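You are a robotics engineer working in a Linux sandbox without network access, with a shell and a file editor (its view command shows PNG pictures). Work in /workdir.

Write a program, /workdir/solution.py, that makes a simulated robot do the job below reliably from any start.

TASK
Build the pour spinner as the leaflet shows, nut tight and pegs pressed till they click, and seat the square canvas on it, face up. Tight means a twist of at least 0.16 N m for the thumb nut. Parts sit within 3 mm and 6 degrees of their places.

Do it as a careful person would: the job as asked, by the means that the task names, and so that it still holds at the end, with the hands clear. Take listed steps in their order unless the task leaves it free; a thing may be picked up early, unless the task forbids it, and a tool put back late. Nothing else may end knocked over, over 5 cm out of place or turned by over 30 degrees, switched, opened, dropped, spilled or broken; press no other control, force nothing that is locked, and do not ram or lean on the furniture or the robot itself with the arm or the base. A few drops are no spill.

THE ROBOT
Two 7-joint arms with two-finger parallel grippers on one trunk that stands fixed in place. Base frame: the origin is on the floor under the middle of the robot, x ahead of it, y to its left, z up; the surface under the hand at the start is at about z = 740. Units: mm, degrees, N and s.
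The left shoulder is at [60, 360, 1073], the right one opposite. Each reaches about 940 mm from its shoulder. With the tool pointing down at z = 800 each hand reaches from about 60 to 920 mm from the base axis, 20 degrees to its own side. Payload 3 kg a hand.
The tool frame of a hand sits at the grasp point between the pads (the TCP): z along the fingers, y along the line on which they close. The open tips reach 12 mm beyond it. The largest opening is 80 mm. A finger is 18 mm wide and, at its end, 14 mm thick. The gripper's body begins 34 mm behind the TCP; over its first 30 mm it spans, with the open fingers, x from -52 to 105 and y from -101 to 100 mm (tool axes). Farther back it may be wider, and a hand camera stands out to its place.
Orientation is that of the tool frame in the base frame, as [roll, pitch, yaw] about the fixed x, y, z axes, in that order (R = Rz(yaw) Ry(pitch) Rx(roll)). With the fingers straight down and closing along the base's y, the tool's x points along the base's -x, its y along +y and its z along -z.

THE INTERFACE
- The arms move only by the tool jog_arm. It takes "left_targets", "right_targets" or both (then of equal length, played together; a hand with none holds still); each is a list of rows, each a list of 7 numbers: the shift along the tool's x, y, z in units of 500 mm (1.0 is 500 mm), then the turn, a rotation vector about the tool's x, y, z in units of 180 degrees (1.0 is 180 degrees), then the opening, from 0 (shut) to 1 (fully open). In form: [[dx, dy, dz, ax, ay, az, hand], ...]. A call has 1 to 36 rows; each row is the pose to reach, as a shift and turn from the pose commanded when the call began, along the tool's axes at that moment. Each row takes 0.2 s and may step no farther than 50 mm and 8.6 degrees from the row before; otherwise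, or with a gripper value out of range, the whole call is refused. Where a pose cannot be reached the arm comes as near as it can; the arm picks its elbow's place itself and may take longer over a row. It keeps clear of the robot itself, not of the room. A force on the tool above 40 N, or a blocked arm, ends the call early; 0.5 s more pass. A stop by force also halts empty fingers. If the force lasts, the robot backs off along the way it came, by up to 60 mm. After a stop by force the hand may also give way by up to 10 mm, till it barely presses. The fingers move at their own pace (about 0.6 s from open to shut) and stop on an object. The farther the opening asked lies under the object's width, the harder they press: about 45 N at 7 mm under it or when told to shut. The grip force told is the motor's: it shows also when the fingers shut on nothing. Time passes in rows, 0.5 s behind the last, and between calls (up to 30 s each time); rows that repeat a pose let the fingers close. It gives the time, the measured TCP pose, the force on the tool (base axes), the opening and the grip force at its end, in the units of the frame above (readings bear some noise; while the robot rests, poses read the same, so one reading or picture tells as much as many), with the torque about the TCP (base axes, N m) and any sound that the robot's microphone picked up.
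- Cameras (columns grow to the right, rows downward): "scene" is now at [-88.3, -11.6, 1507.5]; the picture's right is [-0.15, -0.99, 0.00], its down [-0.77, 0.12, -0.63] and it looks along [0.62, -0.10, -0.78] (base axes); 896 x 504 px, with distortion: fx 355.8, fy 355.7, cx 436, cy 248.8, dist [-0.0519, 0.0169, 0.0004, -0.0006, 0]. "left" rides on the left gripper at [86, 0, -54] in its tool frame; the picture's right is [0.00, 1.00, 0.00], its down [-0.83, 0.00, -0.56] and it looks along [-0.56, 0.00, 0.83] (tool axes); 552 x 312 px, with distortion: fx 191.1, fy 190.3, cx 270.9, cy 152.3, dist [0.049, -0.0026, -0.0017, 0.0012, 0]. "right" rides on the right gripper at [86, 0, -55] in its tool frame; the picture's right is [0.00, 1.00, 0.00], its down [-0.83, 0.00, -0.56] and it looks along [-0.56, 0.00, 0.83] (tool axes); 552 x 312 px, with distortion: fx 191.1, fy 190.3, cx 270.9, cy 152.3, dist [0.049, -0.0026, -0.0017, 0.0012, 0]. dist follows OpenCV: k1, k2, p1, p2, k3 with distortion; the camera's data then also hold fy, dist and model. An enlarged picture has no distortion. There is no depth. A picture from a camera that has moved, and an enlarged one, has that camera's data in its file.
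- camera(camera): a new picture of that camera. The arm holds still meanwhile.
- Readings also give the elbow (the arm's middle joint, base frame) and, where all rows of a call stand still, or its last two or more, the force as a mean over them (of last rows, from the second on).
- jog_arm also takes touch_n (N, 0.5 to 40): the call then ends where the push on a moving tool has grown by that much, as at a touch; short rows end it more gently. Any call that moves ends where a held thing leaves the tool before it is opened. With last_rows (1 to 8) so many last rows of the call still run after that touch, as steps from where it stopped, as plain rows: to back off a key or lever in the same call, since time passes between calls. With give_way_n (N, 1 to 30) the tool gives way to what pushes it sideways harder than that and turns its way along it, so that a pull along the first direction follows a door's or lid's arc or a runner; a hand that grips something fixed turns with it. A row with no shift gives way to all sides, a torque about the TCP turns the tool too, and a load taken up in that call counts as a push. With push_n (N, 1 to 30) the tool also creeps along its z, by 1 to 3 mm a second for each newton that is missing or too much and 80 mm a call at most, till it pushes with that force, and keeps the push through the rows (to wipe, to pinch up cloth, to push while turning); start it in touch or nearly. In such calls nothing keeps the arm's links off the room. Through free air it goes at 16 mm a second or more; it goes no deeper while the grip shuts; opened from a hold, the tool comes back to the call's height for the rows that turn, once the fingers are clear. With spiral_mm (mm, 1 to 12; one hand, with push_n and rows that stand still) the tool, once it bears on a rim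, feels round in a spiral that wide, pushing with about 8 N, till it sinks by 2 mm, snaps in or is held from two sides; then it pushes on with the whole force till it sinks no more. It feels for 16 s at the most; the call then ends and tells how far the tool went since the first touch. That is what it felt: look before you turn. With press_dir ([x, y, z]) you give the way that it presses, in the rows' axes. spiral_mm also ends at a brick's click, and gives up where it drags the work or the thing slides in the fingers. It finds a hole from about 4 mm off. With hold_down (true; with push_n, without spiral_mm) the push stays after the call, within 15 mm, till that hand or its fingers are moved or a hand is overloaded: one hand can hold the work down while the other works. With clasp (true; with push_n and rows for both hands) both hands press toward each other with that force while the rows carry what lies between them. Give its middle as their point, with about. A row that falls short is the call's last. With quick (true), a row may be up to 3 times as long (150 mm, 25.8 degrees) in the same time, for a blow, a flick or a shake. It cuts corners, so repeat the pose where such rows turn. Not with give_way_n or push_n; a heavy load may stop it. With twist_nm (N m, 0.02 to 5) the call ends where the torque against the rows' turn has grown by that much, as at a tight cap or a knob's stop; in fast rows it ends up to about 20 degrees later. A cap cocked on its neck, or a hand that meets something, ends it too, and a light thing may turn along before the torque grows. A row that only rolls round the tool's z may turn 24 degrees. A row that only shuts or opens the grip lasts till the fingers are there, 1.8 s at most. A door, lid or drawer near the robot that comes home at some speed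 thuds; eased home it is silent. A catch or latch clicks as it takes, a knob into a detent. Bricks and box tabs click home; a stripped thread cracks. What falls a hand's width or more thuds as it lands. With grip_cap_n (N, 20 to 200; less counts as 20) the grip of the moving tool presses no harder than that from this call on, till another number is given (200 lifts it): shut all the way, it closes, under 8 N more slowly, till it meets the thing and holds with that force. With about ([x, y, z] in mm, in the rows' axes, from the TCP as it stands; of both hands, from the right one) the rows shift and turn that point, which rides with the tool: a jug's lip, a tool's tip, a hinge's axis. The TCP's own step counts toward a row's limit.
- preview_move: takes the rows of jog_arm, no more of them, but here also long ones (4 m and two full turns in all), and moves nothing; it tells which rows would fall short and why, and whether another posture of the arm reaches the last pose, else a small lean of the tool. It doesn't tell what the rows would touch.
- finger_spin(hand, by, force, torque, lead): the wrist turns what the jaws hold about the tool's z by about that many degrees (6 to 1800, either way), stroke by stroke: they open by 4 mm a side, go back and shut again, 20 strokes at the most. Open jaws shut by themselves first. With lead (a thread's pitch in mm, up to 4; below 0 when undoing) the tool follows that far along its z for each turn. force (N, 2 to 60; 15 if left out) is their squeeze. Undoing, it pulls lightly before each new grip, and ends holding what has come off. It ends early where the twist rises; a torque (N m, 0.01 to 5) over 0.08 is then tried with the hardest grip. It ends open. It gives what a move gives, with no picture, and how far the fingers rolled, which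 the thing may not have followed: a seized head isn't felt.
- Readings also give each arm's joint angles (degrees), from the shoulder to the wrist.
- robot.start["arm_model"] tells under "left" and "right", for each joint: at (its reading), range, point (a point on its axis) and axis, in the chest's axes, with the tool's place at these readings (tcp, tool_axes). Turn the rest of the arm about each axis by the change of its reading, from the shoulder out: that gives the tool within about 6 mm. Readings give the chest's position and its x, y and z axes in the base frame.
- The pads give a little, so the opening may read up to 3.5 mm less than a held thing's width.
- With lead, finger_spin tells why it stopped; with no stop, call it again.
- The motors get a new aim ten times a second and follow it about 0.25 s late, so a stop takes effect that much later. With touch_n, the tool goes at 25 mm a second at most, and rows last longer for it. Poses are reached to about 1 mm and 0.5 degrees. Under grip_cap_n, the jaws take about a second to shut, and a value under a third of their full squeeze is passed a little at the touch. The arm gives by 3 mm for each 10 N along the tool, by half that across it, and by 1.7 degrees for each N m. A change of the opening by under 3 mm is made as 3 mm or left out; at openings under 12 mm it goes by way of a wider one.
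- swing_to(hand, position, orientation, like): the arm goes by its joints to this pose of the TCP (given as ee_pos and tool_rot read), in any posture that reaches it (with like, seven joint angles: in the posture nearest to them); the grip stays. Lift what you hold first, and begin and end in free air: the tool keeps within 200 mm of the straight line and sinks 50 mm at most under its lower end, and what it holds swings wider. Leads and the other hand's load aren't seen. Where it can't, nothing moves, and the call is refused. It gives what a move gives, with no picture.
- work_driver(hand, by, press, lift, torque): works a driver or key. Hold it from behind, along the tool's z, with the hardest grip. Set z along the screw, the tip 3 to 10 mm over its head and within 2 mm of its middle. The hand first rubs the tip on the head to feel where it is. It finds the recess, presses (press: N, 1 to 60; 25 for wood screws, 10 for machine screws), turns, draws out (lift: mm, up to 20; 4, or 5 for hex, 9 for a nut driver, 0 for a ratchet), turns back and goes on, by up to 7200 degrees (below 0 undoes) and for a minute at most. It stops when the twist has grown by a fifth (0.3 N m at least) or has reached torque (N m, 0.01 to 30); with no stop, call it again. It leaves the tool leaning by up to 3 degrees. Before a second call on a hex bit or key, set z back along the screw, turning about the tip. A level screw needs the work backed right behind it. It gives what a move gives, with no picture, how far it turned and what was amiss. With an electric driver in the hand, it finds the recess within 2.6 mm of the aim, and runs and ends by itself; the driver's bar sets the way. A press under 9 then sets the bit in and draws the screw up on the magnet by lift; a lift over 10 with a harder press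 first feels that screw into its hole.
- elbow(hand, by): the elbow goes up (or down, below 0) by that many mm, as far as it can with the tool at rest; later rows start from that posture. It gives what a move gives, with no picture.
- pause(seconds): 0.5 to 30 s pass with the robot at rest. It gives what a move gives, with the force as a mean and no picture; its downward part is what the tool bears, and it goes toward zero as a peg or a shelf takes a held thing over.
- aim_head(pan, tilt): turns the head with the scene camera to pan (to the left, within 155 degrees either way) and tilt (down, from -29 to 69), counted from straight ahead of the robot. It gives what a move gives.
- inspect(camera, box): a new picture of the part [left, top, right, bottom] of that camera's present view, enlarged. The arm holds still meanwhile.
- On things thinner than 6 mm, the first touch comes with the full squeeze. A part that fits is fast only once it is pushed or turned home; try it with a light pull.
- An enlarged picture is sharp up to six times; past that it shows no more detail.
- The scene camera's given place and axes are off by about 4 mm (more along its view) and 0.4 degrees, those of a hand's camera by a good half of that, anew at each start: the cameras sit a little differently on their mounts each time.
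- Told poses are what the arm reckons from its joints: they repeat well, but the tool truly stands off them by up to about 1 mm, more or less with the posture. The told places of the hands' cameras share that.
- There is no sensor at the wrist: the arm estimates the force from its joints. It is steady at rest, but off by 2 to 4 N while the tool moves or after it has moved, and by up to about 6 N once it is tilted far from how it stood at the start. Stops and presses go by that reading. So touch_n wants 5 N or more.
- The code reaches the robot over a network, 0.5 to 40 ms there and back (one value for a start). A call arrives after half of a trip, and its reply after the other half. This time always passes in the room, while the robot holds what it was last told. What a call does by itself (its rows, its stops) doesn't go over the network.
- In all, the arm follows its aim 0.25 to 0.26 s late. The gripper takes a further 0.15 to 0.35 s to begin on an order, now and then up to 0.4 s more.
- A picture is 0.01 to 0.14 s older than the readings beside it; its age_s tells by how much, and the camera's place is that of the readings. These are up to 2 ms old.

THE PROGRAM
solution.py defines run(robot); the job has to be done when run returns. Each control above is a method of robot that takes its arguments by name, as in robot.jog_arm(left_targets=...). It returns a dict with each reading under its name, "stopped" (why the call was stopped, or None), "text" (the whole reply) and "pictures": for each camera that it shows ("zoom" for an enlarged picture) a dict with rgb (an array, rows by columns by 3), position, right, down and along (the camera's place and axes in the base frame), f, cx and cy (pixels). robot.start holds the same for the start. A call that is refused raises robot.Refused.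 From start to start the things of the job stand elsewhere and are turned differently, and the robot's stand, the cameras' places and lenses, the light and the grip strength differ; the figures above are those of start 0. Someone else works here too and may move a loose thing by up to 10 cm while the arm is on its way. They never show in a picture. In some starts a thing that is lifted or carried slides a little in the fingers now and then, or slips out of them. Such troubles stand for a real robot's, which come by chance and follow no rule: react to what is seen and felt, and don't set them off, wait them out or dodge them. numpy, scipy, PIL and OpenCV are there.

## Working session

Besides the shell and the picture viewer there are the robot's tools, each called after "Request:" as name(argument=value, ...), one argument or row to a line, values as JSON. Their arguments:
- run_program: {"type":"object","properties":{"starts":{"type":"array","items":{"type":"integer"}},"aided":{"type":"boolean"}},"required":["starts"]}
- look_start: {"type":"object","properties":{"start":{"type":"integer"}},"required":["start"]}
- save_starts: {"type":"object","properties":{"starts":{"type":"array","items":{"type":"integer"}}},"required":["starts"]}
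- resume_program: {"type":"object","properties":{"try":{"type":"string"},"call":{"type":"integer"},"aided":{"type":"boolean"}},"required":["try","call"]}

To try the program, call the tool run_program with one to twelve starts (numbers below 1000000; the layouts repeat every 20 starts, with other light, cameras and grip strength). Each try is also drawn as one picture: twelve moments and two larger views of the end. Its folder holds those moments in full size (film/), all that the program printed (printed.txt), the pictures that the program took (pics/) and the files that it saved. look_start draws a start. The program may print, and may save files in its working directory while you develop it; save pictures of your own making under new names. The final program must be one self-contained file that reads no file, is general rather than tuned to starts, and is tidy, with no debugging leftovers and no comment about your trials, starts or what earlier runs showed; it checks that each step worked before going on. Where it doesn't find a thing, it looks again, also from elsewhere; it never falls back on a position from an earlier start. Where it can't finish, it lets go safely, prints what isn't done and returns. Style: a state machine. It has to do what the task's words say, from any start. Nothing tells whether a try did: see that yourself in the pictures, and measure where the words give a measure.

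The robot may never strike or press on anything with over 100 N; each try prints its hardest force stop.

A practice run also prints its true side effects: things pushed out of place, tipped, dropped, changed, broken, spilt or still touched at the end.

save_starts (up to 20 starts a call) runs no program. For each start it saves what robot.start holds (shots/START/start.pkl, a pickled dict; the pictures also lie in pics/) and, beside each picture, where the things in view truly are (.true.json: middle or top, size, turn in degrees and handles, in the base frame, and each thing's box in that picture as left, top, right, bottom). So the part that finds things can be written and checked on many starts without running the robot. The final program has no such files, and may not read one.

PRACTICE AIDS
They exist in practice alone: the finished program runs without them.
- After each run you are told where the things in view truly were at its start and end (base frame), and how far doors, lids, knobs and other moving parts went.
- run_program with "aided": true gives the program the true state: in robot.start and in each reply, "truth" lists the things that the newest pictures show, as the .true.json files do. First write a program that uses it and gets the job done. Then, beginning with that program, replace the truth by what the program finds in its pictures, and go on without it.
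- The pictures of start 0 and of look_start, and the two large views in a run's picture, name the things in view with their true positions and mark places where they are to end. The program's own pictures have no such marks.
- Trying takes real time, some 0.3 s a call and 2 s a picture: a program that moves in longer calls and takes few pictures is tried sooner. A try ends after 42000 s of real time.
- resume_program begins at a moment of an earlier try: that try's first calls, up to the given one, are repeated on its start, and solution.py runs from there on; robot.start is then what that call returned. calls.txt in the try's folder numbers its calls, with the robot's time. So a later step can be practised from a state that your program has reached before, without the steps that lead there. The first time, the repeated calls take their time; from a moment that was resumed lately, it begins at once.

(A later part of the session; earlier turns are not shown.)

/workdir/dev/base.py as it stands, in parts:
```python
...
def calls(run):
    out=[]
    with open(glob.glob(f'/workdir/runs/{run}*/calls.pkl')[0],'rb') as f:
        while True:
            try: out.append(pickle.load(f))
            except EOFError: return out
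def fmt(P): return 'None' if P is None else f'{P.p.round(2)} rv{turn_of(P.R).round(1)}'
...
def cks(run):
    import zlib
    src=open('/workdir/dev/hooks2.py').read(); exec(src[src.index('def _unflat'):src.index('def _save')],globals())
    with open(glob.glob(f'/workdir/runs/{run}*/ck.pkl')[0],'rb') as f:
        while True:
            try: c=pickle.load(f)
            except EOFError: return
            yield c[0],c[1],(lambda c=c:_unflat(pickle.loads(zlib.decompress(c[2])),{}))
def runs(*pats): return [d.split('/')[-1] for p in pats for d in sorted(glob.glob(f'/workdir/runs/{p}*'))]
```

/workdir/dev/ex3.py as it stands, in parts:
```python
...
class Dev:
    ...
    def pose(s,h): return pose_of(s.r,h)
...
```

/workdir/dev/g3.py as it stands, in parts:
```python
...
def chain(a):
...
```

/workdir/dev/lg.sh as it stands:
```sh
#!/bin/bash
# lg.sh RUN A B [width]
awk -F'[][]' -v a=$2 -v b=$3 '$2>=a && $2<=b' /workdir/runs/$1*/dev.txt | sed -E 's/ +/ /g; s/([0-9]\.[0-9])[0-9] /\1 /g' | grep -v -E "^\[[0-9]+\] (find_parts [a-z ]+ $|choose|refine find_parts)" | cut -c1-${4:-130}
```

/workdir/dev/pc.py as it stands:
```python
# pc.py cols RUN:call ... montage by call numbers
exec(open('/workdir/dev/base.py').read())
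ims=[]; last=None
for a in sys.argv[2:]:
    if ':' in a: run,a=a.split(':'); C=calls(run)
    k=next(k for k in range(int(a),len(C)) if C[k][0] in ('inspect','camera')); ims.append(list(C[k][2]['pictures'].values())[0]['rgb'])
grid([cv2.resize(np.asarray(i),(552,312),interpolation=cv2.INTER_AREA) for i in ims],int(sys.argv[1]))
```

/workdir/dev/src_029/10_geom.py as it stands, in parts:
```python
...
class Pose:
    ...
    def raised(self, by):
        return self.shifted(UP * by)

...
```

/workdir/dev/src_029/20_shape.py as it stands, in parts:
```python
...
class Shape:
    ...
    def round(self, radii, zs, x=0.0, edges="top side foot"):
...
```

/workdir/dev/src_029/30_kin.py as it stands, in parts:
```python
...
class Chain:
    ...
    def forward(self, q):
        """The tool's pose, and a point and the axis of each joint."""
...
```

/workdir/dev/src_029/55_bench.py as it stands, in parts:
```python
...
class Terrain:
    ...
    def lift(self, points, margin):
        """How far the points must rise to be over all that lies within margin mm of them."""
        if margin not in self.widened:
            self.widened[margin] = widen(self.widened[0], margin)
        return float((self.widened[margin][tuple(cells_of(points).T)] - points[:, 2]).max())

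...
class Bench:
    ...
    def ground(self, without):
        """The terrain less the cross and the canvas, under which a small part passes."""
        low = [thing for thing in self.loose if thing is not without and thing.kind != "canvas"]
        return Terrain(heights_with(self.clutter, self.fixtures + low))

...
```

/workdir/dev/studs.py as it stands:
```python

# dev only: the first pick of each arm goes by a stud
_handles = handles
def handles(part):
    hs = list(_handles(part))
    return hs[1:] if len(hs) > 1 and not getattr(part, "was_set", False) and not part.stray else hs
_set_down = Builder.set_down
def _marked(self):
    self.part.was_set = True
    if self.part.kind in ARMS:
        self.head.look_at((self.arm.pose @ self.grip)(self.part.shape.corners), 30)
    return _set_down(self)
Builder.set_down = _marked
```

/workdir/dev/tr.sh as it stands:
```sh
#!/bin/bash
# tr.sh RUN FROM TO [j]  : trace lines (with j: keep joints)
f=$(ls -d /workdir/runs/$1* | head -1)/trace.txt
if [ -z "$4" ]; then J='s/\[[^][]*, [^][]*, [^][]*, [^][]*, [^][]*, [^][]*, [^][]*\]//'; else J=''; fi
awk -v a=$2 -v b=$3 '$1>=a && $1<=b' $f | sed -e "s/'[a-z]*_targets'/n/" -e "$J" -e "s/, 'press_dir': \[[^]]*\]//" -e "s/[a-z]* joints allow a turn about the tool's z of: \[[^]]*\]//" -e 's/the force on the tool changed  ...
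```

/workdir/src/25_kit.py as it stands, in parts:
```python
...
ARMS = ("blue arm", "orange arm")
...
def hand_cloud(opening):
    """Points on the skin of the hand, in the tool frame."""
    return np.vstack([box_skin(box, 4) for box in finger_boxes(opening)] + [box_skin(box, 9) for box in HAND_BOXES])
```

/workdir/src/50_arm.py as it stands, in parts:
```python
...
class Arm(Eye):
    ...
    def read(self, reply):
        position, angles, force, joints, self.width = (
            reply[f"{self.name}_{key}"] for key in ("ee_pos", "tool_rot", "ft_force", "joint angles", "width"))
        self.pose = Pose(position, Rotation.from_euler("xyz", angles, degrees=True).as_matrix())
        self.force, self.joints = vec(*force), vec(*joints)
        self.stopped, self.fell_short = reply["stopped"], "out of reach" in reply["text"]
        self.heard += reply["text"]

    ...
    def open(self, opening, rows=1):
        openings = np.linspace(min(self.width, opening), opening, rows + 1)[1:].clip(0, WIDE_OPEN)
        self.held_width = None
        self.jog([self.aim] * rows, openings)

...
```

Request:
run_program(
  starts=[11,17,19,37,38,51],
  aided=true,
)

```text
start 11: the program ran to its end; ended at 892 s after 469 calls; force stops 0; side effects: none; picture: runs/032_start11/film.png
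truly, at the start (base frame, mm): thrust ring middle [314.0, 48.0, 746.0], turned 63.0 degrees; slotted hub middle [442.0, -27.0, 754.0], turned -71.0 degrees; blue spinner arm middle [644.0, 113.0, 753.0], turned 152.0 degrees; orange spinner arm middle [682.0, 229.0, 753.0], turned -180.0 degrees; square canvas middle [616.0, -299.0, 783.0], turned -81.0 degrees; thumb nut middle [686.0, -187.0, 747.0], turned 38.0 degrees; canvas peg middle [548.0, -142.0, 752.0], turned -82.0 degrees; canvas peg middle [432.0, 98.0, 752.0], turned 77.0 degrees; canvas peg middle [365.0, -149.0, 752.0], turned 158.0 degrees; canvas peg middle [479.0, -174.0, 752.0], turned 63.0 degrees; canvas rest middle [616.0, -299.0, 757.0], turned -81.0 degrees; long whisk middle [635.0, 283.0, 841.0], turned -90.0 degrees; battery cap middle [510.0, 285.0, 752.0], turned -90.0 degrees; green mixing beaker middle [510.0, 370.0, 779.0], turned -90.0 degrees; whisk holder middle [635.0, 330.0, 814.0], turned -90.0 degrees; red-tipped battery middle [635.0, 335.0, 771.0], turned -90.0 degrees
truly, at the end (base frame, mm): thrust ring middle [610.0, -40.0, 770.0], turned 99.0 degrees; slotted hub middle [610.0, -39.0, 790.0], turned -45.0 degrees; blue spinner arm middle [610.0, -40.0, 805.0], turned -45.0 degrees; orange spinner arm middle [610.0, -40.0, 805.0], turned 45.0 degrees; square canvas middle [610.0, -40.0, 837.0], turned -90.0 degrees; thumb nut middle [610.0, -40.0, 817.0], turned 128.0 degrees; canvas peg middle [672.0, 22.0, 823.0], turned -158.0 degrees; canvas peg middle [672.0, -102.0, 823.0], turned 114.0 degrees; canvas peg middle [548.0, -101.0, 823.0], turned 44.0 degrees; canvas peg middle [549.0, 23.0, 823.0], turned 120.0 degrees; green mixing beaker middle [510.0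, 370.0, 779.0], turned -90.0 degrees; mixer stand base middle [595.0, 525.0, 764.0], turned -90.0 degrees; mixer arm middle [485.0, 684.0, 750.0], turned -90.0 degrees; long whisk middle [635.0, 283.0, 841.0], turned -90.0 degrees; battery cap middle [510.0, 285.0, 752.0], turned -90.0 degrees; red-tipped battery middle [635.0, 380.0, 771.0], turned -90.0 degrees
steps done 10 cpu 76

start 17: the program ran to its end; ended at 797 s after 416 calls; force stops 0; side effects: none; picture: runs/032_start17/film.png
truly, at the start (base frame, mm): thrust ring middle [399.0, 107.0, 746.0], turned -52.0 degrees; slotted hub middle [487.0, -195.0, 754.0], turned -102.0 degrees; blue spinner arm middle [745.0, -26.0, 753.0], turned 89.0 degrees; orange spinner arm middle [649.0, 140.0, 753.0], turned 10.0 degrees; square canvas middle [634.0, -283.0, 783.0], turned -88.0 degrees; thumb nut middle [464.0, -39.0, 747.0], turned 29.0 degrees; canvas peg middle [428.0, 213.0, 752.0], turned -70.0 degrees; canvas peg middle [582.0, 75.0, 752.0], turned 117.0 degrees; canvas peg middle [454.0, 111.0, 752.0], turned 85.0 degrees; canvas peg middle [320.0, -206.0, 752.0], turned -168.0 degrees; long whisk middle [635.0, 283.0, 841.0], turned -90.0 degrees; red-tipped battery middle [635.0, 335.0, 771.0], turned -90.0 degrees; canvas rest middle [634.0, -283.0, 757.0], turned -88.0 degrees; whisk holder middle [635.0, 330.0, 814.0], turned -90.0 degrees; battery cap middle [510.0, 285.0, 752.0], turned -90.0 degrees; green mixing beaker middle [510.0, 370.0, 779.0], turned -90.0 degrees
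truly, at the end (base frame, mm): thrust ring middle [611.0, -40.0, 770.0], turned -22.0 degrees; slotted hub middle [610.0, -40.0, 790.0], turned -45.0 degrees; blue spinner arm middle [611.0, -40.0, 805.0], turned -45.0 degrees; orange spinner arm middle [610.0, -40.0, 805.0], turned 45.0 degrees; square canvas middle [611.0, -41.0, 837.0], turned -91.0 degrees; thumb nut middle [610.0, -40.0, 817.0], turned 164.0 degrees; canvas peg middle [548.0, -102.0, 823.0], turned 38.0 degrees; canvas peg middle [672.0, -103.0, 823.0], turned 109.0 degrees; canvas peg middle [549.0, 22.0, 823.0], turned 112.0 degrees; canvas peg middle [673.0, 21.0, 823.0], turned -135.0 degrees; green mixing beaker middle [510.0, 370.0, 779.0], turned -90.0 degrees; mixer stand base middle [595.0, 524.0, 764.0], turned -90.0 degrees; mixer arm middle [485.0, 684.0, 750.0], turned -90.0 degrees; long whisk middle [635.0, 283.0, 841.0], turned -90.0 degrees; battery cap middle [510.0, 285.0, 752.0], turned -90.0 degrees; red-tipped battery middle [635.0, 380.0, 771.0], turned -90.0 degrees
[36] grasp ring: the fingers did not close on the part
steps done 10 cpu 66

start 19: the program ran to its end; ended at 1220 s after 638 calls; force stops 0; side effects: none; picture: runs/032_start19/film.png
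truly, at the start (base frame, mm): thrust ring middle [383.0, -166.0, 746.0], turned -128.0 degrees; slotted hub middle [546.0, -129.0, 754.0], turned -9.0 degrees; blue spinner arm middle [682.0, 45.0, 753.0], turned -5.0 degrees; orange spinner arm middle [683.0, 136.0, 753.0], turned -165.0 degrees; square canvas middle [618.0, -289.0, 783.0], turned -81.0 degrees; thumb nut middle [444.0, -165.0, 747.0], turned -86.0 degrees; canvas peg middle [480.0, 48.0, 752.0], turned 178.0 degrees; canvas peg middle [487.0, 112.0, 752.0], turned -6.0 degrees; canvas peg middle [502.0, -60.0, 752.0], turned 77.0 degrees; canvas peg middle [398.0, -230.0, 752.0], turned -167.0 degrees; long whisk middle [685.0, 233.0, 841.0], turned -90.0 degrees; battery cap middle [560.0, 235.0, 752.0], turned -90.0 degrees; green mixing beaker middle [560.0, 320.0, 779.0], turned -90.0 degrees; canvas rest middle [618.0, -289.0, 757.0], turned -81.0 degrees; red-tipped battery middle [685.0, 285.0, 771.0], turned -90.0 degrees; whisk holder middle [685.0, 280.0, 814.0], turned -90.0 degrees
truly, at the end (base frame, mm): slotted hub middle [660.0, -89.0, 790.0], turned -44.0 degrees; blue spinner arm middle [660.0, -90.0, 805.0], turned 136.0 degrees; orange spinner arm middle [660.0, -90.0, 805.0], turned -134.0 degrees; square canvas middle [660.0, -89.0, 837.0], turned -89.0 degrees; canvas peg middle [597.0, -29.0, 823.0], turned 161.0 degrees; canvas peg middle [724.0, -151.0, 823.0], turned -66.0 degrees; canvas peg middle [721.0, -27.0, 823.0], turned -51.0 degrees; canvas peg middle [599.0, -153.0, 823.0], turned -29.0 degrees; mixer arm middle [535.0, 634.0, 750.0], turned -90.0 degrees; green mixing beaker middle [560.0, 320.0, 779.0], turned -90.0 degrees; mixer stand base middle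 [645.0, 474.0, 764.0], turned -90.0 degrees; canvas rest middle [618.0, -289.0, 757.0], turned -81.0 degrees; battery cap middle [560.0, 235.0, 752.0], turned -90.0 degrees
[362] grasp peg: the part slipped out of the fingers
[461] grasp peg: the part slipped out of the fingers
steps done 10 cpu 142

start 37: the program ran to its end; ended at 798 s after 416 calls; force stops 0; side effects: none; picture: runs/032_start37/film.png
truly, at the start (base frame, mm): thrust ring middle [399.0, 107.0, 746.0], turned -52.0 degrees; slotted hub middle [487.0, -195.0, 754.0], turned -102.0 degrees; blue spinner arm middle [745.0, -26.0, 753.0], turned 89.0 degrees; orange spinner arm middle [649.0, 140.0, 753.0], turned 10.0 degrees; square canvas middle [634.0, -283.0, 783.0], turned -88.0 degrees; thumb nut middle [464.0, -39.0, 747.0], turned 29.0 degrees; canvas peg middle [428.0, 213.0, 752.0], turned -70.0 degrees; canvas peg middle [582.0, 75.0, 752.0], turned 117.0 degrees; canvas peg middle [454.0, 111.0, 752.0], turned 85.0 degrees; canvas peg middle [320.0, -206.0, 752.0], turned -168.0 degrees; long whisk middle [635.0, 283.0, 841.0], turned -90.0 degrees; battery cap middle [510.0, 285.0, 752.0], turned -90.0 degrees; green mixing beaker middle [510.0, 370.0, 779.0], turned -90.0 degrees; red-tipped battery middle [635.0, 335.0, 771.0], turned -90.0 degrees; whisk holder middle [635.0, 330.0, 814.0], turned -90.0 degrees; spinner base middle [610.0, -40.0, 780.0], turned -90.0 degrees
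truly, at the end (base frame, mm): thrust ring middle [610.0, -40.0, 770.0], turned -21.0 degrees; slotted hub middle [610.0, -39.0, 790.0], turned -44.0 degrees; blue spinner arm middle [610.0, -39.0, 805.0], turned -45.0 degrees; orange spinner arm middle [610.0, -40.0, 805.0], turned 46.0 degrees; square canvas middle [610.0, -40.0, 837.0], turned -90.0 degrees; thumb nut middle [610.0, -40.0, 817.0], turned 164.0 degrees; canvas peg middle [672.0, -102.0, 823.0], turned 106.0 degrees; canvas peg middle [548.0, 23.0, 823.0], turned 128.0 degrees; canvas peg middle [549.0, -102.0, 823.0], turned 26.0 degrees; canvas peg middle [672.0, 23.0, 823.0], turned -132.0 degrees; green mixing beaker middle [510.0, 370.0, 779.0], turned -90.0 degrees; mixer stand base middle [595.0, 524.0, 764.0], turned -90.0 degrees; mixer arm middle [485.0, 684.0, 750.0], turned -90.0 degrees; long whisk middle [635.0, 283.0, 841.0], turned -90.0 degrees; battery cap middle [510.0, 285.0, 752.0], turned -90.0 degrees; red-tipped battery middle [635.0, 380.0, 771.0], turned -90.0 degrees
steps done 10 cpu 67

start 38: the program ran to its end; ended at 959 s after 517 calls; force stops 0; side effects: none; picture: runs/032_start38/film.png
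truly, at the start (base frame, mm): thrust ring middle [450.0, -18.0, 746.0], turned -153.0 degrees; slotted hub middle [438.0, 138.0, 754.0], turned -158.0 degrees; blue spinner arm middle [422.0, 218.0, 753.0], turned 6.0 degrees; orange spinner arm middle [720.0, 175.0, 753.0], turned 76.0 degrees; square canvas middle [625.0, -279.0, 783.0], turned -65.0 degrees; thumb nut middle [440.0, -83.0, 747.0], turned 180.0 degrees; canvas peg middle [566.0, 209.0, 752.0], turned -91.0 degrees; canvas peg middle [716.0, 6.0, 752.0], turned 95.0 degrees; canvas peg middle [455.0, 44.0, 752.0], turned 3.0 degrees; canvas peg middle [444.0, -319.0, 752.0], turned -170.0 degrees; long whisk middle [635.0, 283.0, 841.0], turned -90.0 degrees; canvas rest middle [625.0, -279.0, 757.0], turned -65.0 degrees; spinner base middle [610.0, -40.0, 780.0], turned -90.0 degrees; green mixing beaker middle [510.0, 370.0, 779.0], turned -90.0 degrees; red-tipped battery middle [635.0, 335.0, 771.0], turned -90.0 degrees; battery cap middle [510.0, 285.0, 752.0], turned -90.0 degrees
truly, at the end (base frame, mm): thrust ring middle [610.0, -40.0, 770.0], turned -107.0 degrees; slotted hub middle [610.0, -40.0, 790.0], turned 135.0 degrees; blue spinner arm middle [610.0, -40.0, 805.0], turned -45.0 degrees; orange spinner arm middle [610.0, -40.0, 805.0], turned 45.0 degrees; square canvas middle [610.0, -41.0, 837.0], turned -89.0 degrees; thumb nut middle [610.0, -40.0, 817.0], turned -76.0 degrees; canvas peg middle [548.0, -102.0, 823.0], turned 36.0 degrees; canvas peg middle [547.0, 22.0, 823.0], turned 108.0 degrees; canvas peg middle [671.0, 22.0, 823.0], turned -101.0 degrees; canvas peg middle [672.0, -101.0, 823.0], turned 147.0 degrees; green mixing beaker middle [510.0, 370.0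, 779.0], turned -90.0 degrees; mixer stand base middle [595.0, 524.0, 764.0], turned -90.0 degrees; mixer arm middle [485.0, 684.0, 750.0], turned -90.0 degrees; long whisk middle [635.0, 283.0, 841.0], turned -90.0 degrees; battery cap middle [510.0, 285.0, 752.0], turned -90.0 degrees; red-tipped battery middle [635.0, 380.0, 771.0], turned -90.0 degrees
[265] check peg: the peg does not sit on its pin
steps done 10 cpu 94

start 51: the program ran to its end; ended at 896 s after 464 calls; force stops 1, the hardest at 40 N; side effects: none; picture: runs/032_start51/film.png
truly, at the start (base frame, mm): thrust ring middle [314.0, 48.0, 746.0], turned 63.0 degrees; slotted hub middle [442.0, -27.0, 754.0], turned -71.0 degrees; blue spinner arm middle [644.0, 113.0, 753.0], turned 152.0 degrees; orange spinner arm middle [682.0, 229.0, 753.0], turned -180.0 degrees; square canvas middle [616.0, -299.0, 783.0], turned -81.0 degrees; thumb nut middle [686.0, -187.0, 747.0], turned 38.0 degrees; canvas peg middle [548.0, -142.0, 752.0], turned -82.0 degrees; canvas peg middle [432.0, 98.0, 752.0], turned 77.0 degrees; canvas peg middle [365.0, -149.0, 752.0], turned 158.0 degrees; canvas peg middle [479.0, -174.0, 752.0], turned 63.0 degrees; long whisk middle [635.0, 283.0, 841.0], turned -90.0 degrees; red-tipped battery middle [635.0, 335.0, 771.0], turned -90.0 degrees; whisk holder middle [635.0, 330.0, 814.0], turned -90.0 degrees; red-tipped battery middle [635.0, 380.0, 771.0], turned -90.0 degrees; canvas rest middle [616.0, -299.0, 757.0], turned -81.0 degrees; battery cap middle [510.0, 285.0, 752.0], turned -90.0 degrees
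truly, at the end (base frame, mm): thrust ring middle [610.0, -40.0, 770.0], turned 90.0 degrees; slotted hub middle [610.0, -41.0, 790.0], turned -48.0 degrees; blue spinner arm middle [610.0, -41.0, 805.0], turned 133.0 degrees; orange spinner arm middle [610.0, -41.0, 805.0], turned 43.0 degrees; square canvas middle [610.0, -40.0, 837.0], turned -92.0 degrees; thumb nut middle [610.0, -40.0, 817.0], turned 128.0 degrees; canvas peg middle [674.0, 19.0, 823.0], turned -175.0 degrees; canvas peg middle [670.0, -105.0, 823.0], turned 117.0 degrees; canvas peg middle [550.0, 22.0, 823.0], turned 135.0 degrees; canvas peg middle [546.0, -101.0, 823.0], turned 43.0 degrees; green mixing beaker middle [510.0, 370.0, 779.0], turned -90.0 degrees; mixer stand base middle [595.0, 524.0, 764.0], turned -90.0 degrees; mixer arm middle [485.0, 684.0, 750.0], turned -90.0 degrees; long whisk middle [635.0, 283.0, 841.0], turned -90.0 degrees; battery cap middle [510.0, 285.0, 752.0], turned -90.0 degrees; red-tipped battery middle [635.0, 380.0, 771.0], turned -90.0 degrees
[127] grasp blue arm: the fingers did not close on the part
steps done 10 cpu 77
```

```bash
cd /workdir && cp -r src dev/src_032 && cat > dev/g4.py <<'EOF'
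exec(open('/workdir/dev/base.py').read())
for run in runs('032'):
    C=calls(run)
    for n,name,get in cks(run):
        if name=='set_down':
            b=get()
            if b.part.kind in ARMS:
                t=[t for t in C[n+1][2]['truth'] if t['name'].startswith(b.part.kind.split()[0])]
                print(run[-2:],n,b.part.kind,b.arm.name,'w',b.arm.held_width,'grip',fmt(b.grip),'believed',(b.arm.pose@b.grip)(b.part.shape.middle).round(),t and (t[0]['centre'],t[0]['tilt']))
EOF
python3 dev/g4.py | sed -E 's/ +/ /g'; sh dev/tr.sh 032_start51 124 130 | cut -c1-190; sh dev/lg.sh 032_start51 120 150 120;  python3 dev/sm.py 032 | grep -v "^   " | cut -c1-260
```

```text
11 133 blue arm right w 7.1 grip [ 22.85 -85.55 29.13] rv[109.6 142.8 0. ] believed [645. 113. 809.] ([644.0, 113.0, 807.0], 0)
11 169 orange arm right w 6.8 grip [-37.38 -62.23 60.82] rv[ 57.2 -138.2 -16.4] believed [683. 229. 809.] ([682.0, 229.0, 808.0], 0)
17 89 blue arm right w 7.2 grip [-22.98 85.9 29.41] rv[-109.6 -142.8 -0. ] believed [745. -26. 807.] ([745.0, -27.0, 807.0], 0)
17 124 orange arm right w 7.0 grip [ -0.32 -87.99 29.95] rv[ 127.3 -127.3 0. ] believed [649. 141. 807.] ([649.0, 140.0, 807.0], 0)
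19 108 blue arm right w 7.0 grip [-62.69 -62.93 30.01] rv[166.3 68.9 -0. ] believed [683. 44. 808.] ([682.0, 44.0, 805.0], 2)
19 121 blue arm right w 23.5 grip [-75.64 0.15 31.72] rv[-179. 0. 18.8] believed [ 587. -472. 809.] ([587.0, -471.0, 808.0], 0)
19 134 blue arm right w 23.5 grip [-75.35 0.09 32.12] rv[179. 0. -18.8] believed [ 588. -472. 809.] ([588.0, -472.0, 808.0], 0)
19 164 blue arm right w 23.5 grip [47.75 0.15 26.08] rv[176.8 -0.4 18.2] believed [ 586. -476. 808.] ([586.0, -475.0, 808.0], 0)
19 200 orange arm right w 7.3 grip [-85.7 23.02 29.46] rv[ 23.5 178.5 0. ] believed [685. 135. 809.] ([679.0, 136.0, 789.0], 13)
19 238 orange arm right w 23.5 grip [30.84 0.55 32.96] rv[ -0.3 155.9 1.4] believed [366. 79. 808.] ([366.0, 79.0, 808.0], 0)
37 86 blue arm right w 7.0 grip [-23.49 85.52 29.67] rv[-109.6 -142.8 -0. ] believed [745. -26. 807.] ([746.0, -26.0, 808.0], 0)
37 120 orange arm right w 6.9 grip [-76.81 -44.06 29.81] rv[-46.6 173.9 -0. ] believed [650. 140. 809.] ([649.0, 140.0, 808.0], 0)
38 94 blue arm right w 7.0 grip [-85.48 -22.38 29.71] rv[ 23.5 -178.5 0. ] believed [422. 218. 808.] ([422.0, 218.0, 808.0], 0)
38 139 orange arm right w 7.0 grip [-23.05 85.96 29.22] rv[-109.6 -142.8 -0. ] believed [719. 175. 808.] ([720.0, 174.0, 808.0], 0)
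51 159 blue arm right w 7.0 grip [ 0.21 88.26 29.84] rv[-127.3 -127.3 -0. ] believed [579. 160. 808.] ([580.0, 160.0, 807.0], 0)
51 192 orange arm right w 6.5 grip [-48.94 -44.22 68.94] rv[ 38.5 -143.6 -11. ] believed [682. 228. 808.] ([682.0, 229.0, 807.0], 0)
124 None inspect r {camera: right,box: [0,54,339,246]} 
125 227.8 jog r {n: 3} [566.0,154.3,801.9] [-179.8,0.1,-118.2] [-1.2,-0.3,0.2] 18.7 0.1 
126 229.9 jog r {n: 8,touch_n: 8} [566.1,154.7,770.1] [-179.8,0.1,-118.2] [-1.0,-1.5,-1.1] 18.7 0.0 
127 231.1 jog r {n: 1} [566.1,154.6,770.1] [-179.8,0.1,-118.2] [-1.0,-1.5,-1.2] 0.0 34.0 
128 232.2 jog r {n: 1} [566.1,154.6,770.1] [-179.8,0.1,-118.2] [-1.0,-1.5,-1.2] 4.1 0.2 
129 233.3 pause r {seconds: 0.5} [566.1,154.6,770.1] [-179.8,0.1,-118.2] [-1.0,-1.5,-1.1] 4.1 0.0 
130 235.2 jog r {n: 7,touch_n: 12} [566.1,154.3,803.3] [-179.8,0.1,-118.2] [-1.9,-1.3,-0.8] 4.1 0.0 
[121] == next_step peg 
[121] == approach blue arm [643.8 113.5 740.71] rv[ -0. 0. 151.9]
[124] refine_any locate blue arm s=0.8 [644.2 113.0 740.47] rv[ 0. -0. 152.]
[124] == grasp blue arm [644.2 113.0 740.47] rv[ 0. -0. 152.]
[127] TROUBLE the fingers did not close on the part
[127] == recover blue arm 
[131] == review blue arm 
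[134] refine_any find_flat base s=0.7 [609.4 -40.6 740.69] rv[-0. -0. 0.]
[135] refine_any measure_spinner base s=0.8 [610.0 -40.3 740.65] rv[-0. -0. 0.]
[136] refine_any measure_cross s=0.7 [609.5 -40.6 740.29] rv[-0. -0. 0.]
[136] refine_any measure_cross s=0.7 [609.3 -40.6 740.7 ] rv[-0. -0. 0.]
[136] == search blue arm 
[140] find_parts blue arm 0.8 [578. 162. 754.] t0
[140] find_parts orange arm 0.7 [682. 231. 754.] t0
[140] find_parts nut 0.9 [400. -1. 748.] t0
[140] find_parts peg 0.9 [ 360. -151. 753.] t90 | 0.9 [429. 98. 753.] t90 | 0.9 [326. 108. 755.] t0 | 0.8 [ 448. -173. 7
[140] == next_step blue arm 
[140] == approach peg [ 454.6 -160.2 752.7 ] rv[ 88.4 54.6 -88.4]
[143] find_parts peg 0.9 [ 452. -171. 753.] t90
[143] refine_any locate peg s=0.9 [ 458.3 -157.8 752.67] rv[ 89.2 53.8 -89.2]
[143] == grasp peg [ 458.3 -157.8 752.67] rv[ 89.2 53.8 -89.2]
[147] == set_down peg 
start11  :SV ring:agoi..c, hub:agoi.c, nut:aX73agd peg:agdagd blue:agdagoi.c, oran:agdagoi.c, nut:agoi.sc, peg:agoi.p^oi.pc,agdagoi.pc,agdagoi.p^oi.p^oi.pc,agdagoi.pc, canv:TAKESEATCHECF
start17  :SV ring:ag!36rSagoi.c, hub:agoi.c, blue:agdagoi.c, oran:agdagoi.c, nut:agoi.sc, peg:agdagoi.pc,agdagoi.pc,agdagdagoi.pc,agdagdagoi.pc, canv:TAKESEATCHECF
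start19  :SV ring:agoi.....^oi..c, hub:agoi.c, peg:agd blue:agdagdagdaX143agdagoi.c, oran:agdaaX212agdagoi.c, nut:agoi..sc, peg:agoi.p^oi.pc,agdag!362rSX389agdagoi.pc,ag!461rSagoi.p^oi.p^oi.p^oi.pc,agdagoi.pc, canv:TAKESEATCHECF
start37  :SV ring:agoi.c, hub:agoi.c, peg:agd blue:agdagoi.c, oran:agdagoi.c, nut:agoi.sc, peg:agdagoi.pc,agdagoi.pc,agdagoi.p^oi.pc,agdagdagoi.pc, canv:TAKESEATCHECF
start38  :SV ring:aSagoi.c, hub:agoi.c, peg:agd blue:agd peg:agd blue:agoi.c, oran:agdagoi.c, nut:agoi.sc, peg:agoi.pc,agdagoi.pc,!265rX275agdagoi.pc,agdagdagoi.p^oi.p^oi.pc,agdagdagoi.pc, canv:TAKESEATCHECF
start51  :SV ring:agoi.c, hub:agoi.c, nut:aX69agd peg:agdagd blue:ag!127rS peg:agd blue:agdagoi.c, oran:agdagoi.c, nut:agoi.sc, peg:agoi.pc,agdagoi.pc,agdagoi.p^oi.pc,agdagoi.pc, canv:TAKESEATCHECF
```

```bash
cd /workdir && grep -n -i -E "40 N|force on|above" runs/032_start51/trace.txt | cut -c1-230; N=$(grep -i -E "40 N|force on|above" runs/032_start51/trace.txt | head -1 | awk '{print $1}'); sh dev/tr.sh 032_start51 $((N-6)) $((N+4)) | cut -c1-170;  sh dev/lg.sh 032_start51 $((N-8)) $((N+6)) 120; echo; sh dev/lg.sh 032_start38 250 280 120 | grep -v -E "identify|find_parts"
```

```text
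40:40 None inspect r {'camera': 'right', 'box': [157, 143, 390, 275]}       
140:140 None inspect r {'camera': 'scene', 'box': [248, 151, 640, 372]}       
235:235 403.8 jog_arm r {'right_targets': 6, 'touch_n': 6} [610.4, -40.5, 832.0] [179.9, 0.0, -45.1] [0.3, -1.2, -1.0] 28.6 44.1 [2.1, 38.8, 30.0, 106.4, -27.8, 42.3, -87.3] right joints allow a turn about the tool's z of: [250.0,
352:352 727.9 jog_arm r {'right_targets': 5, 'touch_n': 6} [548.2, -103.3, 827.7] [-180.0, 0.2, -135.1] [-1.5, -1.6, 1.6] 22.8 44.0 [37.9, 24.1, -9.6, 126.8, 8.1, 29.4, -22.9] right joints allow a turn about the tool's z of: [170.
411:411 815.3 jog_arm r {'right_targets': 5, 'touch_n': 6} [671.7, -103.6, 824.5] [180.0, 0.1, -46.2] [0.3, -1.2, 2.8] 24.0 43.6 [36.7, 40.0, -15.3, 100.1, 14.9, 41.9, -120.1] right joints allow a turn about the tool's z of: [260.
453:453 875.5 jog_arm r {'right_targets': 7, 'touch_n': 5} [599.3, -123.2, 852.1] [93.6, -0.1, 179.2] [0.0, 0.1, -0.3] 15.6 43.9 [9.6, 40.5, -6.0, 115.3, 95.4, 87.8, -65.3] right joints allow a turn about the tool's z of: [180.0, 
454:454 878.6 jog_arm r {'right_targets': 10} [599.2, -123.2, 852.2] [93.8, -0.1, 179.2] [-1.9, 0.2, -0.2] 79.7 0.1 [9.7, 40.4, -6.0, 115.3, 95.4, 87.6, -65.2] right joints allow a turn about the tool's z of: [180.0, -140.0] | sto
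455:455 881.3 jog_arm r {'right_targets': 11, 'touch_n': 10} [598.6, -146.4, 864.0] [98.1, 0.0, 179.0] [-0.4, -0.4, -1.2] 79.7 0.1 [9.6, 36.5, -7.8, 117.7, 92.3, 85.0, -63.5] right joints allow a turn about the tool's z of: [180.0
456:456 882.3 jog_arm r {'right_targets': 2} [599.2, -146.6, 903.3] [98.3, -0.1, 179.0] [-0.2, 0.1, -1.3] 79.7 0.1 [9.7, 30.9, -7.9, 120.0, 91.3, 84.4, -60.2] right joints allow a turn about the tool's z of: [170.0, -140.0] | stop
457:457 885.6 jog_arm r {'right_targets': 14} [585.3, -39.8, 966.6] [-179.3, -15.0, 179.5] [1.8, -1.2, -0.7] 79.7 0.1 [45.0, 26.2, -18.2, 97.1, 15.1, 72.3, 21.6] right joints allow a turn about the tool's z of: [120.0, -240.0] | s
458:458 886.7 pause r {'seconds': 0.5} [585.4, -40.1, 966.7] [-179.4, -15.0, 179.5] [1.8, -1.3, -0.7] 79.7 0.0 [45.0, 26.2, -18.2, 97.2, 15.2, 72.2, 21.5] stops so far: 1, the hardest at 40 N
460:460 890.1 jog_arm r {'right_targets': 14} [605.3, -64.3, 966.2] [179.7, -14.7, -99.4] [-0.6, -0.9, -0.1] 79.7 0.0 [40.1, 24.2, -9.9, 100.0, -7.7, 66.0, -46.1] right joints allow a turn about the tool's z of: [200.0, -170.0] | 
461:461 891.1 pause r {'seconds': 0.5} [605.3, -64.2, 966.3] [179.8, -14.7, -99.5] [-0.6, -0.9, -0.2] 79.7 0.1 [40.1, 24.3, -9.9, 100.0, -7.6, 66.1, -46.0] stops so far: 1, the hardest at 40 N
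463:463 895.1 jog_arm r {'right_targets': 16} [389.9, -504.1, 1072.0] [179.9, 0.1, -180.0] [-0.1, -1.6, -1.3] 79.7 0.0 [10.3, -39.4, -30.8, 150.3, -20.6, 66.2, -5.8] right joints allow a turn about the tool's z of: [200.0, -240.0]
464:464 896.1 pause r {'seconds': 0.5} [390.1, -503.9, 1071.9] [179.9, 0.1, -180.0] [0.0, -1.8, -1.2] 79.7 0.0 [10.3, -39.3, -30.8, 150.3, -20.7, 66.2, -5.8] stops so far: 1, the hardest at 40 N
34 50.1 jog r {n: 3} [314.4,48.0,786.4] [-180.0,-0.1,-165.2] [-0.3,-0.1,1.0] 46.9 0.1 
35 52.2 jog r {n: 8,touch_n: 8} [314.8,47.8,754.9] [-180.0,-0.1,-165.1] [-0.8,-0.1,0.1] 46.9 0.0 
36 53.8 jog r {n: 1} [314.8,47.7,755.0] [-180.0,-0.1,-165.1] [-0.8,0.0,0.2] 34.9 43.9 
37 55.0 jog r {n: 3} [314.2,47.6,809.6] [-180.0,-0.1,-165.2] [1.2,-0.8,-0.5] 34.9 43.8 
38 59.0 jog r {n: 17} [611.6,-40.1,857.7] [-179.8,-0.1,-135.3] [-0.4,-1.7,0.5] 34.9 43.8 
39 60.0 pause r {seconds: 0.5} [611.3,-39.8,857.8] [-179.9,-0.1,-134.8] [0.3,-1.6,-0.5] 34.9 44.0 
40 None inspect r {camera: right,box: [157,143,390,275]} 
41 61.0 jog r {n: 2} [610.2,-38.8,843.6] [-179.8,-0.1,-134.8] [-1.2,-0.6,-0.6] 34.9 43.9 
42 63.4 jog r {n: 9} [610.3,-39.0,837.8] [-179.9,-0.1,-134.9] [0.5,-0.9,1.2] 34.9 43.9 
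43 65.7 jog r {n: 9} [611.0,-39.8,837.7] [-179.9,-0.1,-134.9] [-0.7,-0.7,-0.4] 34.9 44.3 
44 68.0 jog r {n: 9} [610.2,-40.0,837.4] [-179.9,-0.1,-134.9] [0.1,-0.7,0.1] 34.9 43.8 
[33] find_parts ring 0.9 [314. 48. 747.] t0 | 0.9 [314. 48. 747.] t0
[33] refine_any locate ring s=1.0 [313.9 47.8 740.76] rv[0. 0. 0.]
[33] == grasp ring [313.9 47.8 740.76] rv[0. 0. 0.]
[37] == offer ring 
[40] refine measure_grip ring s=0.9 at [611. -40.1 843.6] d=[0.5 0.0 0. ] r=[ 0. -0. 0.]
[40] measure_grip True [ 0.3 0. 14.23] rv[-23.5 178.5 -0. ]
[40] == insert ring 
[44] home_in miss [ 0.3 -0.2 -0.26]
[45] lower_to 35.3 off [ 0.1 -0.13]
[45] == let_go ring 

[253] home_in miss [ 0.0 -0.3 -0.67]
[254] lower_to 71.9 off [-0.4 -1.15]
[254] == press_home peg 
[261] == let_go peg 
[264] == check peg 
[265] refine_any check peg s=0.4 [544.9 18.8 813.18] rv[ 0.2 0.4 -57.3]
[265] TROUBLE the peg does not sit on its pin
[265] == recover peg 
[269] == review peg 
[273] refine_any find_flat base s=0.4 [609.1 -40.9 740.42] rv[-0. -0. 0.]
[274] refine_any measure_spinner base s=0.4 [609.7 -40.6 740.38] rv[ 0. -0. 0.]
[275] refine_any measure_cross s=0.6 [610.1 -41.2 739.23] rv[-0.4 0.6 2.4]
[275] refine_any measure_cross s=0.6 [610.1 -40.6 740.42] rv[0.1 0.1 2.4]
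[275] == examine peg 
```

```bash
cd /workdir && N=$(grep "stops so far: 1" runs/032_start51/trace.txt | head -1 | awk '{print $1}'); echo $N; sh dev/tr.sh 032_start51 $((N-5)) $((N+3)) | cut -c1-200;  sh dev/lg.sh 032_start51 $((N-5)) $((N+6)) 120; echo; sh dev/tr.sh 032_start38 254 264 | cut -c1-130; sh dev/lg.sh 032_start38 276 300 120 | grep -v -E "identify|find_parts" | head -8; python3 dev/pc.py 2 032_start38:251 265
```

```text
453
448 871.6 pause r {seconds: 0.5} [599.3,-118.5,866.4] [93.2,-0.1,179.3] [0.0,0.1,-0.6] 15.6 44.4 
449 None camera r {camera: right} 
450 None inspect r {camera: scene,box: [351,140,502,225]} 
451 872.9 jog r {n: 2} [598.9,-123.4,857.8] [93.2,0.0,179.3] [0.3,0.4,-0.1] 15.6 43.6 
452 873.9 pause r {seconds: 0.5} [598.9,-123.4,857.6] [93.3,-0.1,179.3] [0.4,0.3,-0.1] 15.6 44.2 
453 875.5 jog r {n: 7,touch_n: 5} [599.3,-123.2,852.1] [93.6,-0.1,179.2] [0.0,0.1,-0.3] 15.6 43.9 | stops so far: 1,the hardest at 40 N | stopped in row 6 (right hand): the force on the tool passed it
454 878.6 jog r {n: 10} [599.2,-123.2,852.2] [93.8,-0.1,179.2] [-1.9,0.2,-0.2] 79.7 0.1 | stops so far: 1,the hardest at 40 N
455 881.3 jog r {n: 11,touch_n: 10} [598.6,-146.4,864.0] [98.1,0.0,179.0] [-0.4,-0.4,-1.2] 79.7 0.1 | stops so far: 1,the hardest at 40 N
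456 882.3 jog r {n: 2} [599.2,-146.6,903.3] [98.3,-0.1,179.0] [-0.2,0.1,-1.3] 79.7 0.1 | stops so far: 1,the hardest at 40 N
[450] refine_any lay_canvas canvas s=0.8 [610.3 -34.7 854.39] rv[-2.1 2. 88.9]
[456] == check_canvas canvas 

254 550.0 jog r {n: 6,touch_n: 6} [548.2,21.7,826.5] [-179.8,-0.1,-44.5] [0.8,-0.5,0.5] 23.7 44.8 | stopped in row 6 (right hand):
255 550.9 jog r {n: 2} [548.1,22.1,825.5] [-179.9,-2.2,-44.5] [-1.0,-0.7,3.7] 23.7 45.1 
256 552.0 jog r {n: 3} [547.8,22.2,824.7] [-179.8,-2.2,-44.5] [0.0,-1.1,7.0] 23.7 44.8 
257 553.1 jog r {n: 3} [548.6,22.8,824.1] [-179.8,-2.2,-44.5] [-0.7,-1.4,11.1] 23.7 45.6 
258 554.3 jog r {n: 3} [548.8,23.1,823.6] [-179.7,-2.2,-44.5] [-1.2,-0.7,14.9] 23.7 45.3 
259 555.4 jog r {n: 3} [549.2,23.8,823.3] [-179.6,-2.3,-44.5] [-0.5,-1.5,18.7] 23.7 44.9 
260 556.5 jog r {n: 3} [549.2,23.9,823.0] [-179.5,-2.3,-44.5] [-1.3,-0.8,22.3] 23.7 45.7 
261 558.2 jog r {n: 6} [548.1,21.0,826.3] [-180.0,-0.4,-44.3] [-0.5,1.1,0.3] 23.7 45.0 
262 559.3 jog r {n: 1} [547.8,20.8,825.5] [-180.0,-0.4,-44.3] [0.2,-0.5,-1.5] 35.5 0.1 
263 560.4 jog r {n: 3} [547.7,20.9,874.0] [-180.0,-0.4,-44.3] [1.5,2.5,-2.8] 35.5 0.1 
264 561.4 pause r {seconds: 0.5} [547.8,21.1,874.4] [-180.0,-0.4,-44.3] [1.3,2.4,-2.2] 35.5 0.1 
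[290] clumps [[541.0, 21.0, 827.0]]
[290] refine_any fit peg s=0.9 [545.5 18.7 817.41] rv[-23.1 -18.9 43.3]
[290] refine_any fit peg s=0.9 [545.5 18.7 817.41] rv[-23.1 -18.9 43.3]
[290] == next_step peg 
[290] == approach peg [545.5 18.7 817.41] rv[-23.1 -18.9 43.3]
[292] == grasp peg [545.5 18.7 817.41] rv[-23.1 -18.9 43.3]
[296] == set_down peg 
```

View /workdir/pics/m.png

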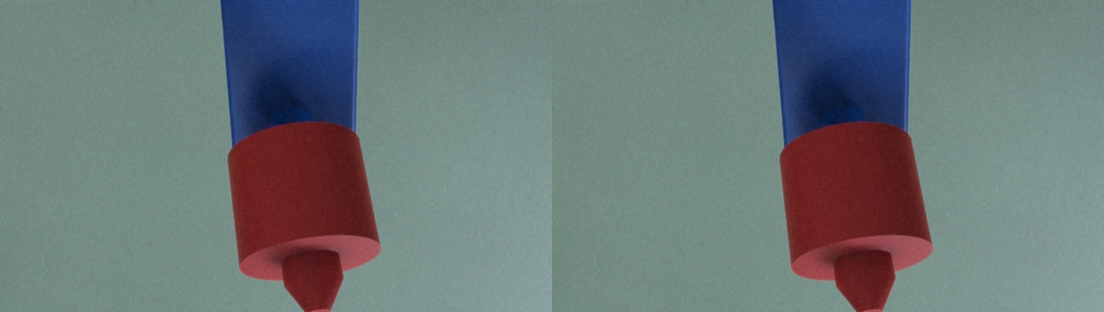

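```bash
cd /workdir && grep "^453 " runs/032_start51/trace.txt | cut -c180-700; sh dev/lg.sh 032_start51 436 450 170 | grep -E "scoop|canvas s="; grep -h -A1 "== seat_canvas" runs/0{25,27,28,30,32}*/dev.txt | grep -o "dip [0-9.]*$" | sort -k2 -n | uniq -c | tr '\n' ';' | sed -E 's/ +/ /g'; cat > dev/g5.py <<'EOF'
exec(open('/workdir/dev/base.py').read())
run='032_start51'; C=calls(run); b=[g for n,s,g in cks(run) if s=='seat_canvas'][0](); A=b.fitter; A.read(C[453][2]); B=b.bench
print(); print('rest',fmt(B.rest.pose),B.z)
for dz in (0,-4,-7):
    P=A.pose.raised(dz); print(dz,[round(B.ground(b.part).lift(P(hand_cloud(16)),m),1) for m in (0,2,4,8,14)])
print(A.chain.forward(A.joints)[1].round())
print([(t['name'],t['centre'],t['size'],t['yaw']) for t in C[459][2]['truth']+C[449][2]['truth'] if 'rest' in t['name']])
EOF
python3 dev/g5.py; python3 dev/pp.py 030 | tail -5 | cut -c1-200; cat dev/pp.py | head -20
```

```text
ts allow a turn about the tool's z of: [180.0, -140.0] | stops so far: 1, the hardest at 40 N | stopped in row 6 (right hand): the force on the tool passed its limit at 40 N (the readings are from after the stop); the commanded pose is now the measured one
[438] refine_any measure_canvas canvas s=1.0 [ 615.6 -299.6 775.39] rv[-0. -0.4 8.8]
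[438] plan_scoop slant 0 cost 1.3 yaw 99 along 9.0 [ 620. -389. 800.] dip 36.5 [ 615. -357. 800.] dip 36.5 [ 617. -369. 825.] dip 20.0
[446] plan_scoop slant 0 cost 0.3 yaw 89 along 9.0 [ 599. -146. 863.] dip 8.0 [ 600. -113. 863.] dip 8.0 [ 600. -118. 845.] dip 3.0
[450] refine_any lay_canvas canvas s=0.8 [610.3 -34.7 854.39] rv[-2.1 2. 88.9]
 17 dip 3.0; 2 dip 8.5; 22 dip 9.0; 1 dip 9.5; 9 dip 10.0; 5 dip 10.5; 23 dip 11.0;
rest [ 614.71 -299.79  740.7 ] rv[ 0.  -0.   9.1] 740.7044971149322
0 [15.6, 15.6, 15.6, 16.1, 16.1]
-4 [19.6, 19.6, 19.6, 20.1, 20.1]
-7 [22.6, 22.6, 22.6, 23.1, 23.1]
[[  60. -360. 1073.]
 [  60. -360. 1073.]
 [ 262. -326. 1313.]
 [ 325. -324. 1260.]
 [ 560. -325.  945.]
 [ 560. -325.  945.]
 [ 598. -224.  858.]]
[('canvas rest', [614.0, -304.0, 757.0], [86.0, 190.0, 35.0], -80.0), ('canvas rest', [616.0, -299.0, 757.0], [86.0, 190.0, 35.0], -81.0)]
030_start32 69>S14/14N@61.5 69>S15/18N@60.2 69>S15/14N@61.3 69>S16/15N@60.3
030_start33 69>S15/13N@61.3 69>S11/9N@61.0 72>x#283:20N@61.6(pin0.96) 67>S13/16N@60.4 68>S11/14N@60.4
030_start34 69>S12/13N@61.0 70>S14/16N@61.0 69>S14/13N@61.1 69>S19/18N@60.9
030_start35 70>S12/14N@61.6 69>S11/11N@60.8 71>S15/14N@61.2 70>S17/21N@59.5
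030_start36 70>S18/20N@60.8 68>S10/12N@60.5 73>x#320:11N@71.3(pin0.94) 77>S18/17N@61.2 72>x#398:9N@70.4(pin0.89) 72>x#416:10N@70.1(pin0.86) 69>S17/16N@59.8
# pp.py RUN... : peg press table
import sys,glob,re,pickle,numpy as np
for run in sys.argv[1:]:
  for d in sorted(glob.glob(f'/workdir/runs/{run}*')):
    L=open(d+'/dev.txt').read().split('\n'); T={int(l.split()[0]):l for l in open(d+'/trace.txt')}
    out=[]
    for i,l in enumerate(L):
        m=re.match(r'\[(\d+)\] == press_home',l)
        if not m: continue
        n=int(m[1]); e=next((int(re.match(r'\[(\d+)',x)[1]) for x in L[i+1:] if '==' in x),n)
        lo=re.search(r"lower_to ([\d.]+) off",L[i-1]); h0=float(lo[1]) if lo else 68
        pin=(["s=0"]+[x for x in L[:i] if "measure_pin" in x])[-1]; ps=re.search(r's=([\d.]+)',pin)[1]
        def g(k):
            a=re.findall(r'\[([-\d., ]+)\]',T[k]); return [np.array(eval(x)) for x in a[:3]]
        z0=g(n)[0][2]; sn=[k for k in range(n,e+1) if 'snap' in T[k]]
        p=g(n)[0]
        if sn: k=sn[0]; out.append(f'{h0:.0f}>S{g(k-1)[2][2]:.0f}/{g(k)[2][2]:.0f}N@{h0+g(k)[0][2]-z0:.1f}')
        else:
            k=max(range(n,e+1),key=lambda k:g(k)[2][2]); out.append(f'{h0:.0f}>x#{n}:{g(k)[2][2]:.0f}N@{h0+g(k)[0][2]-z0:.1f}(pin{ps})')
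    print(d.split('/')[-1],' '.join(out))
```

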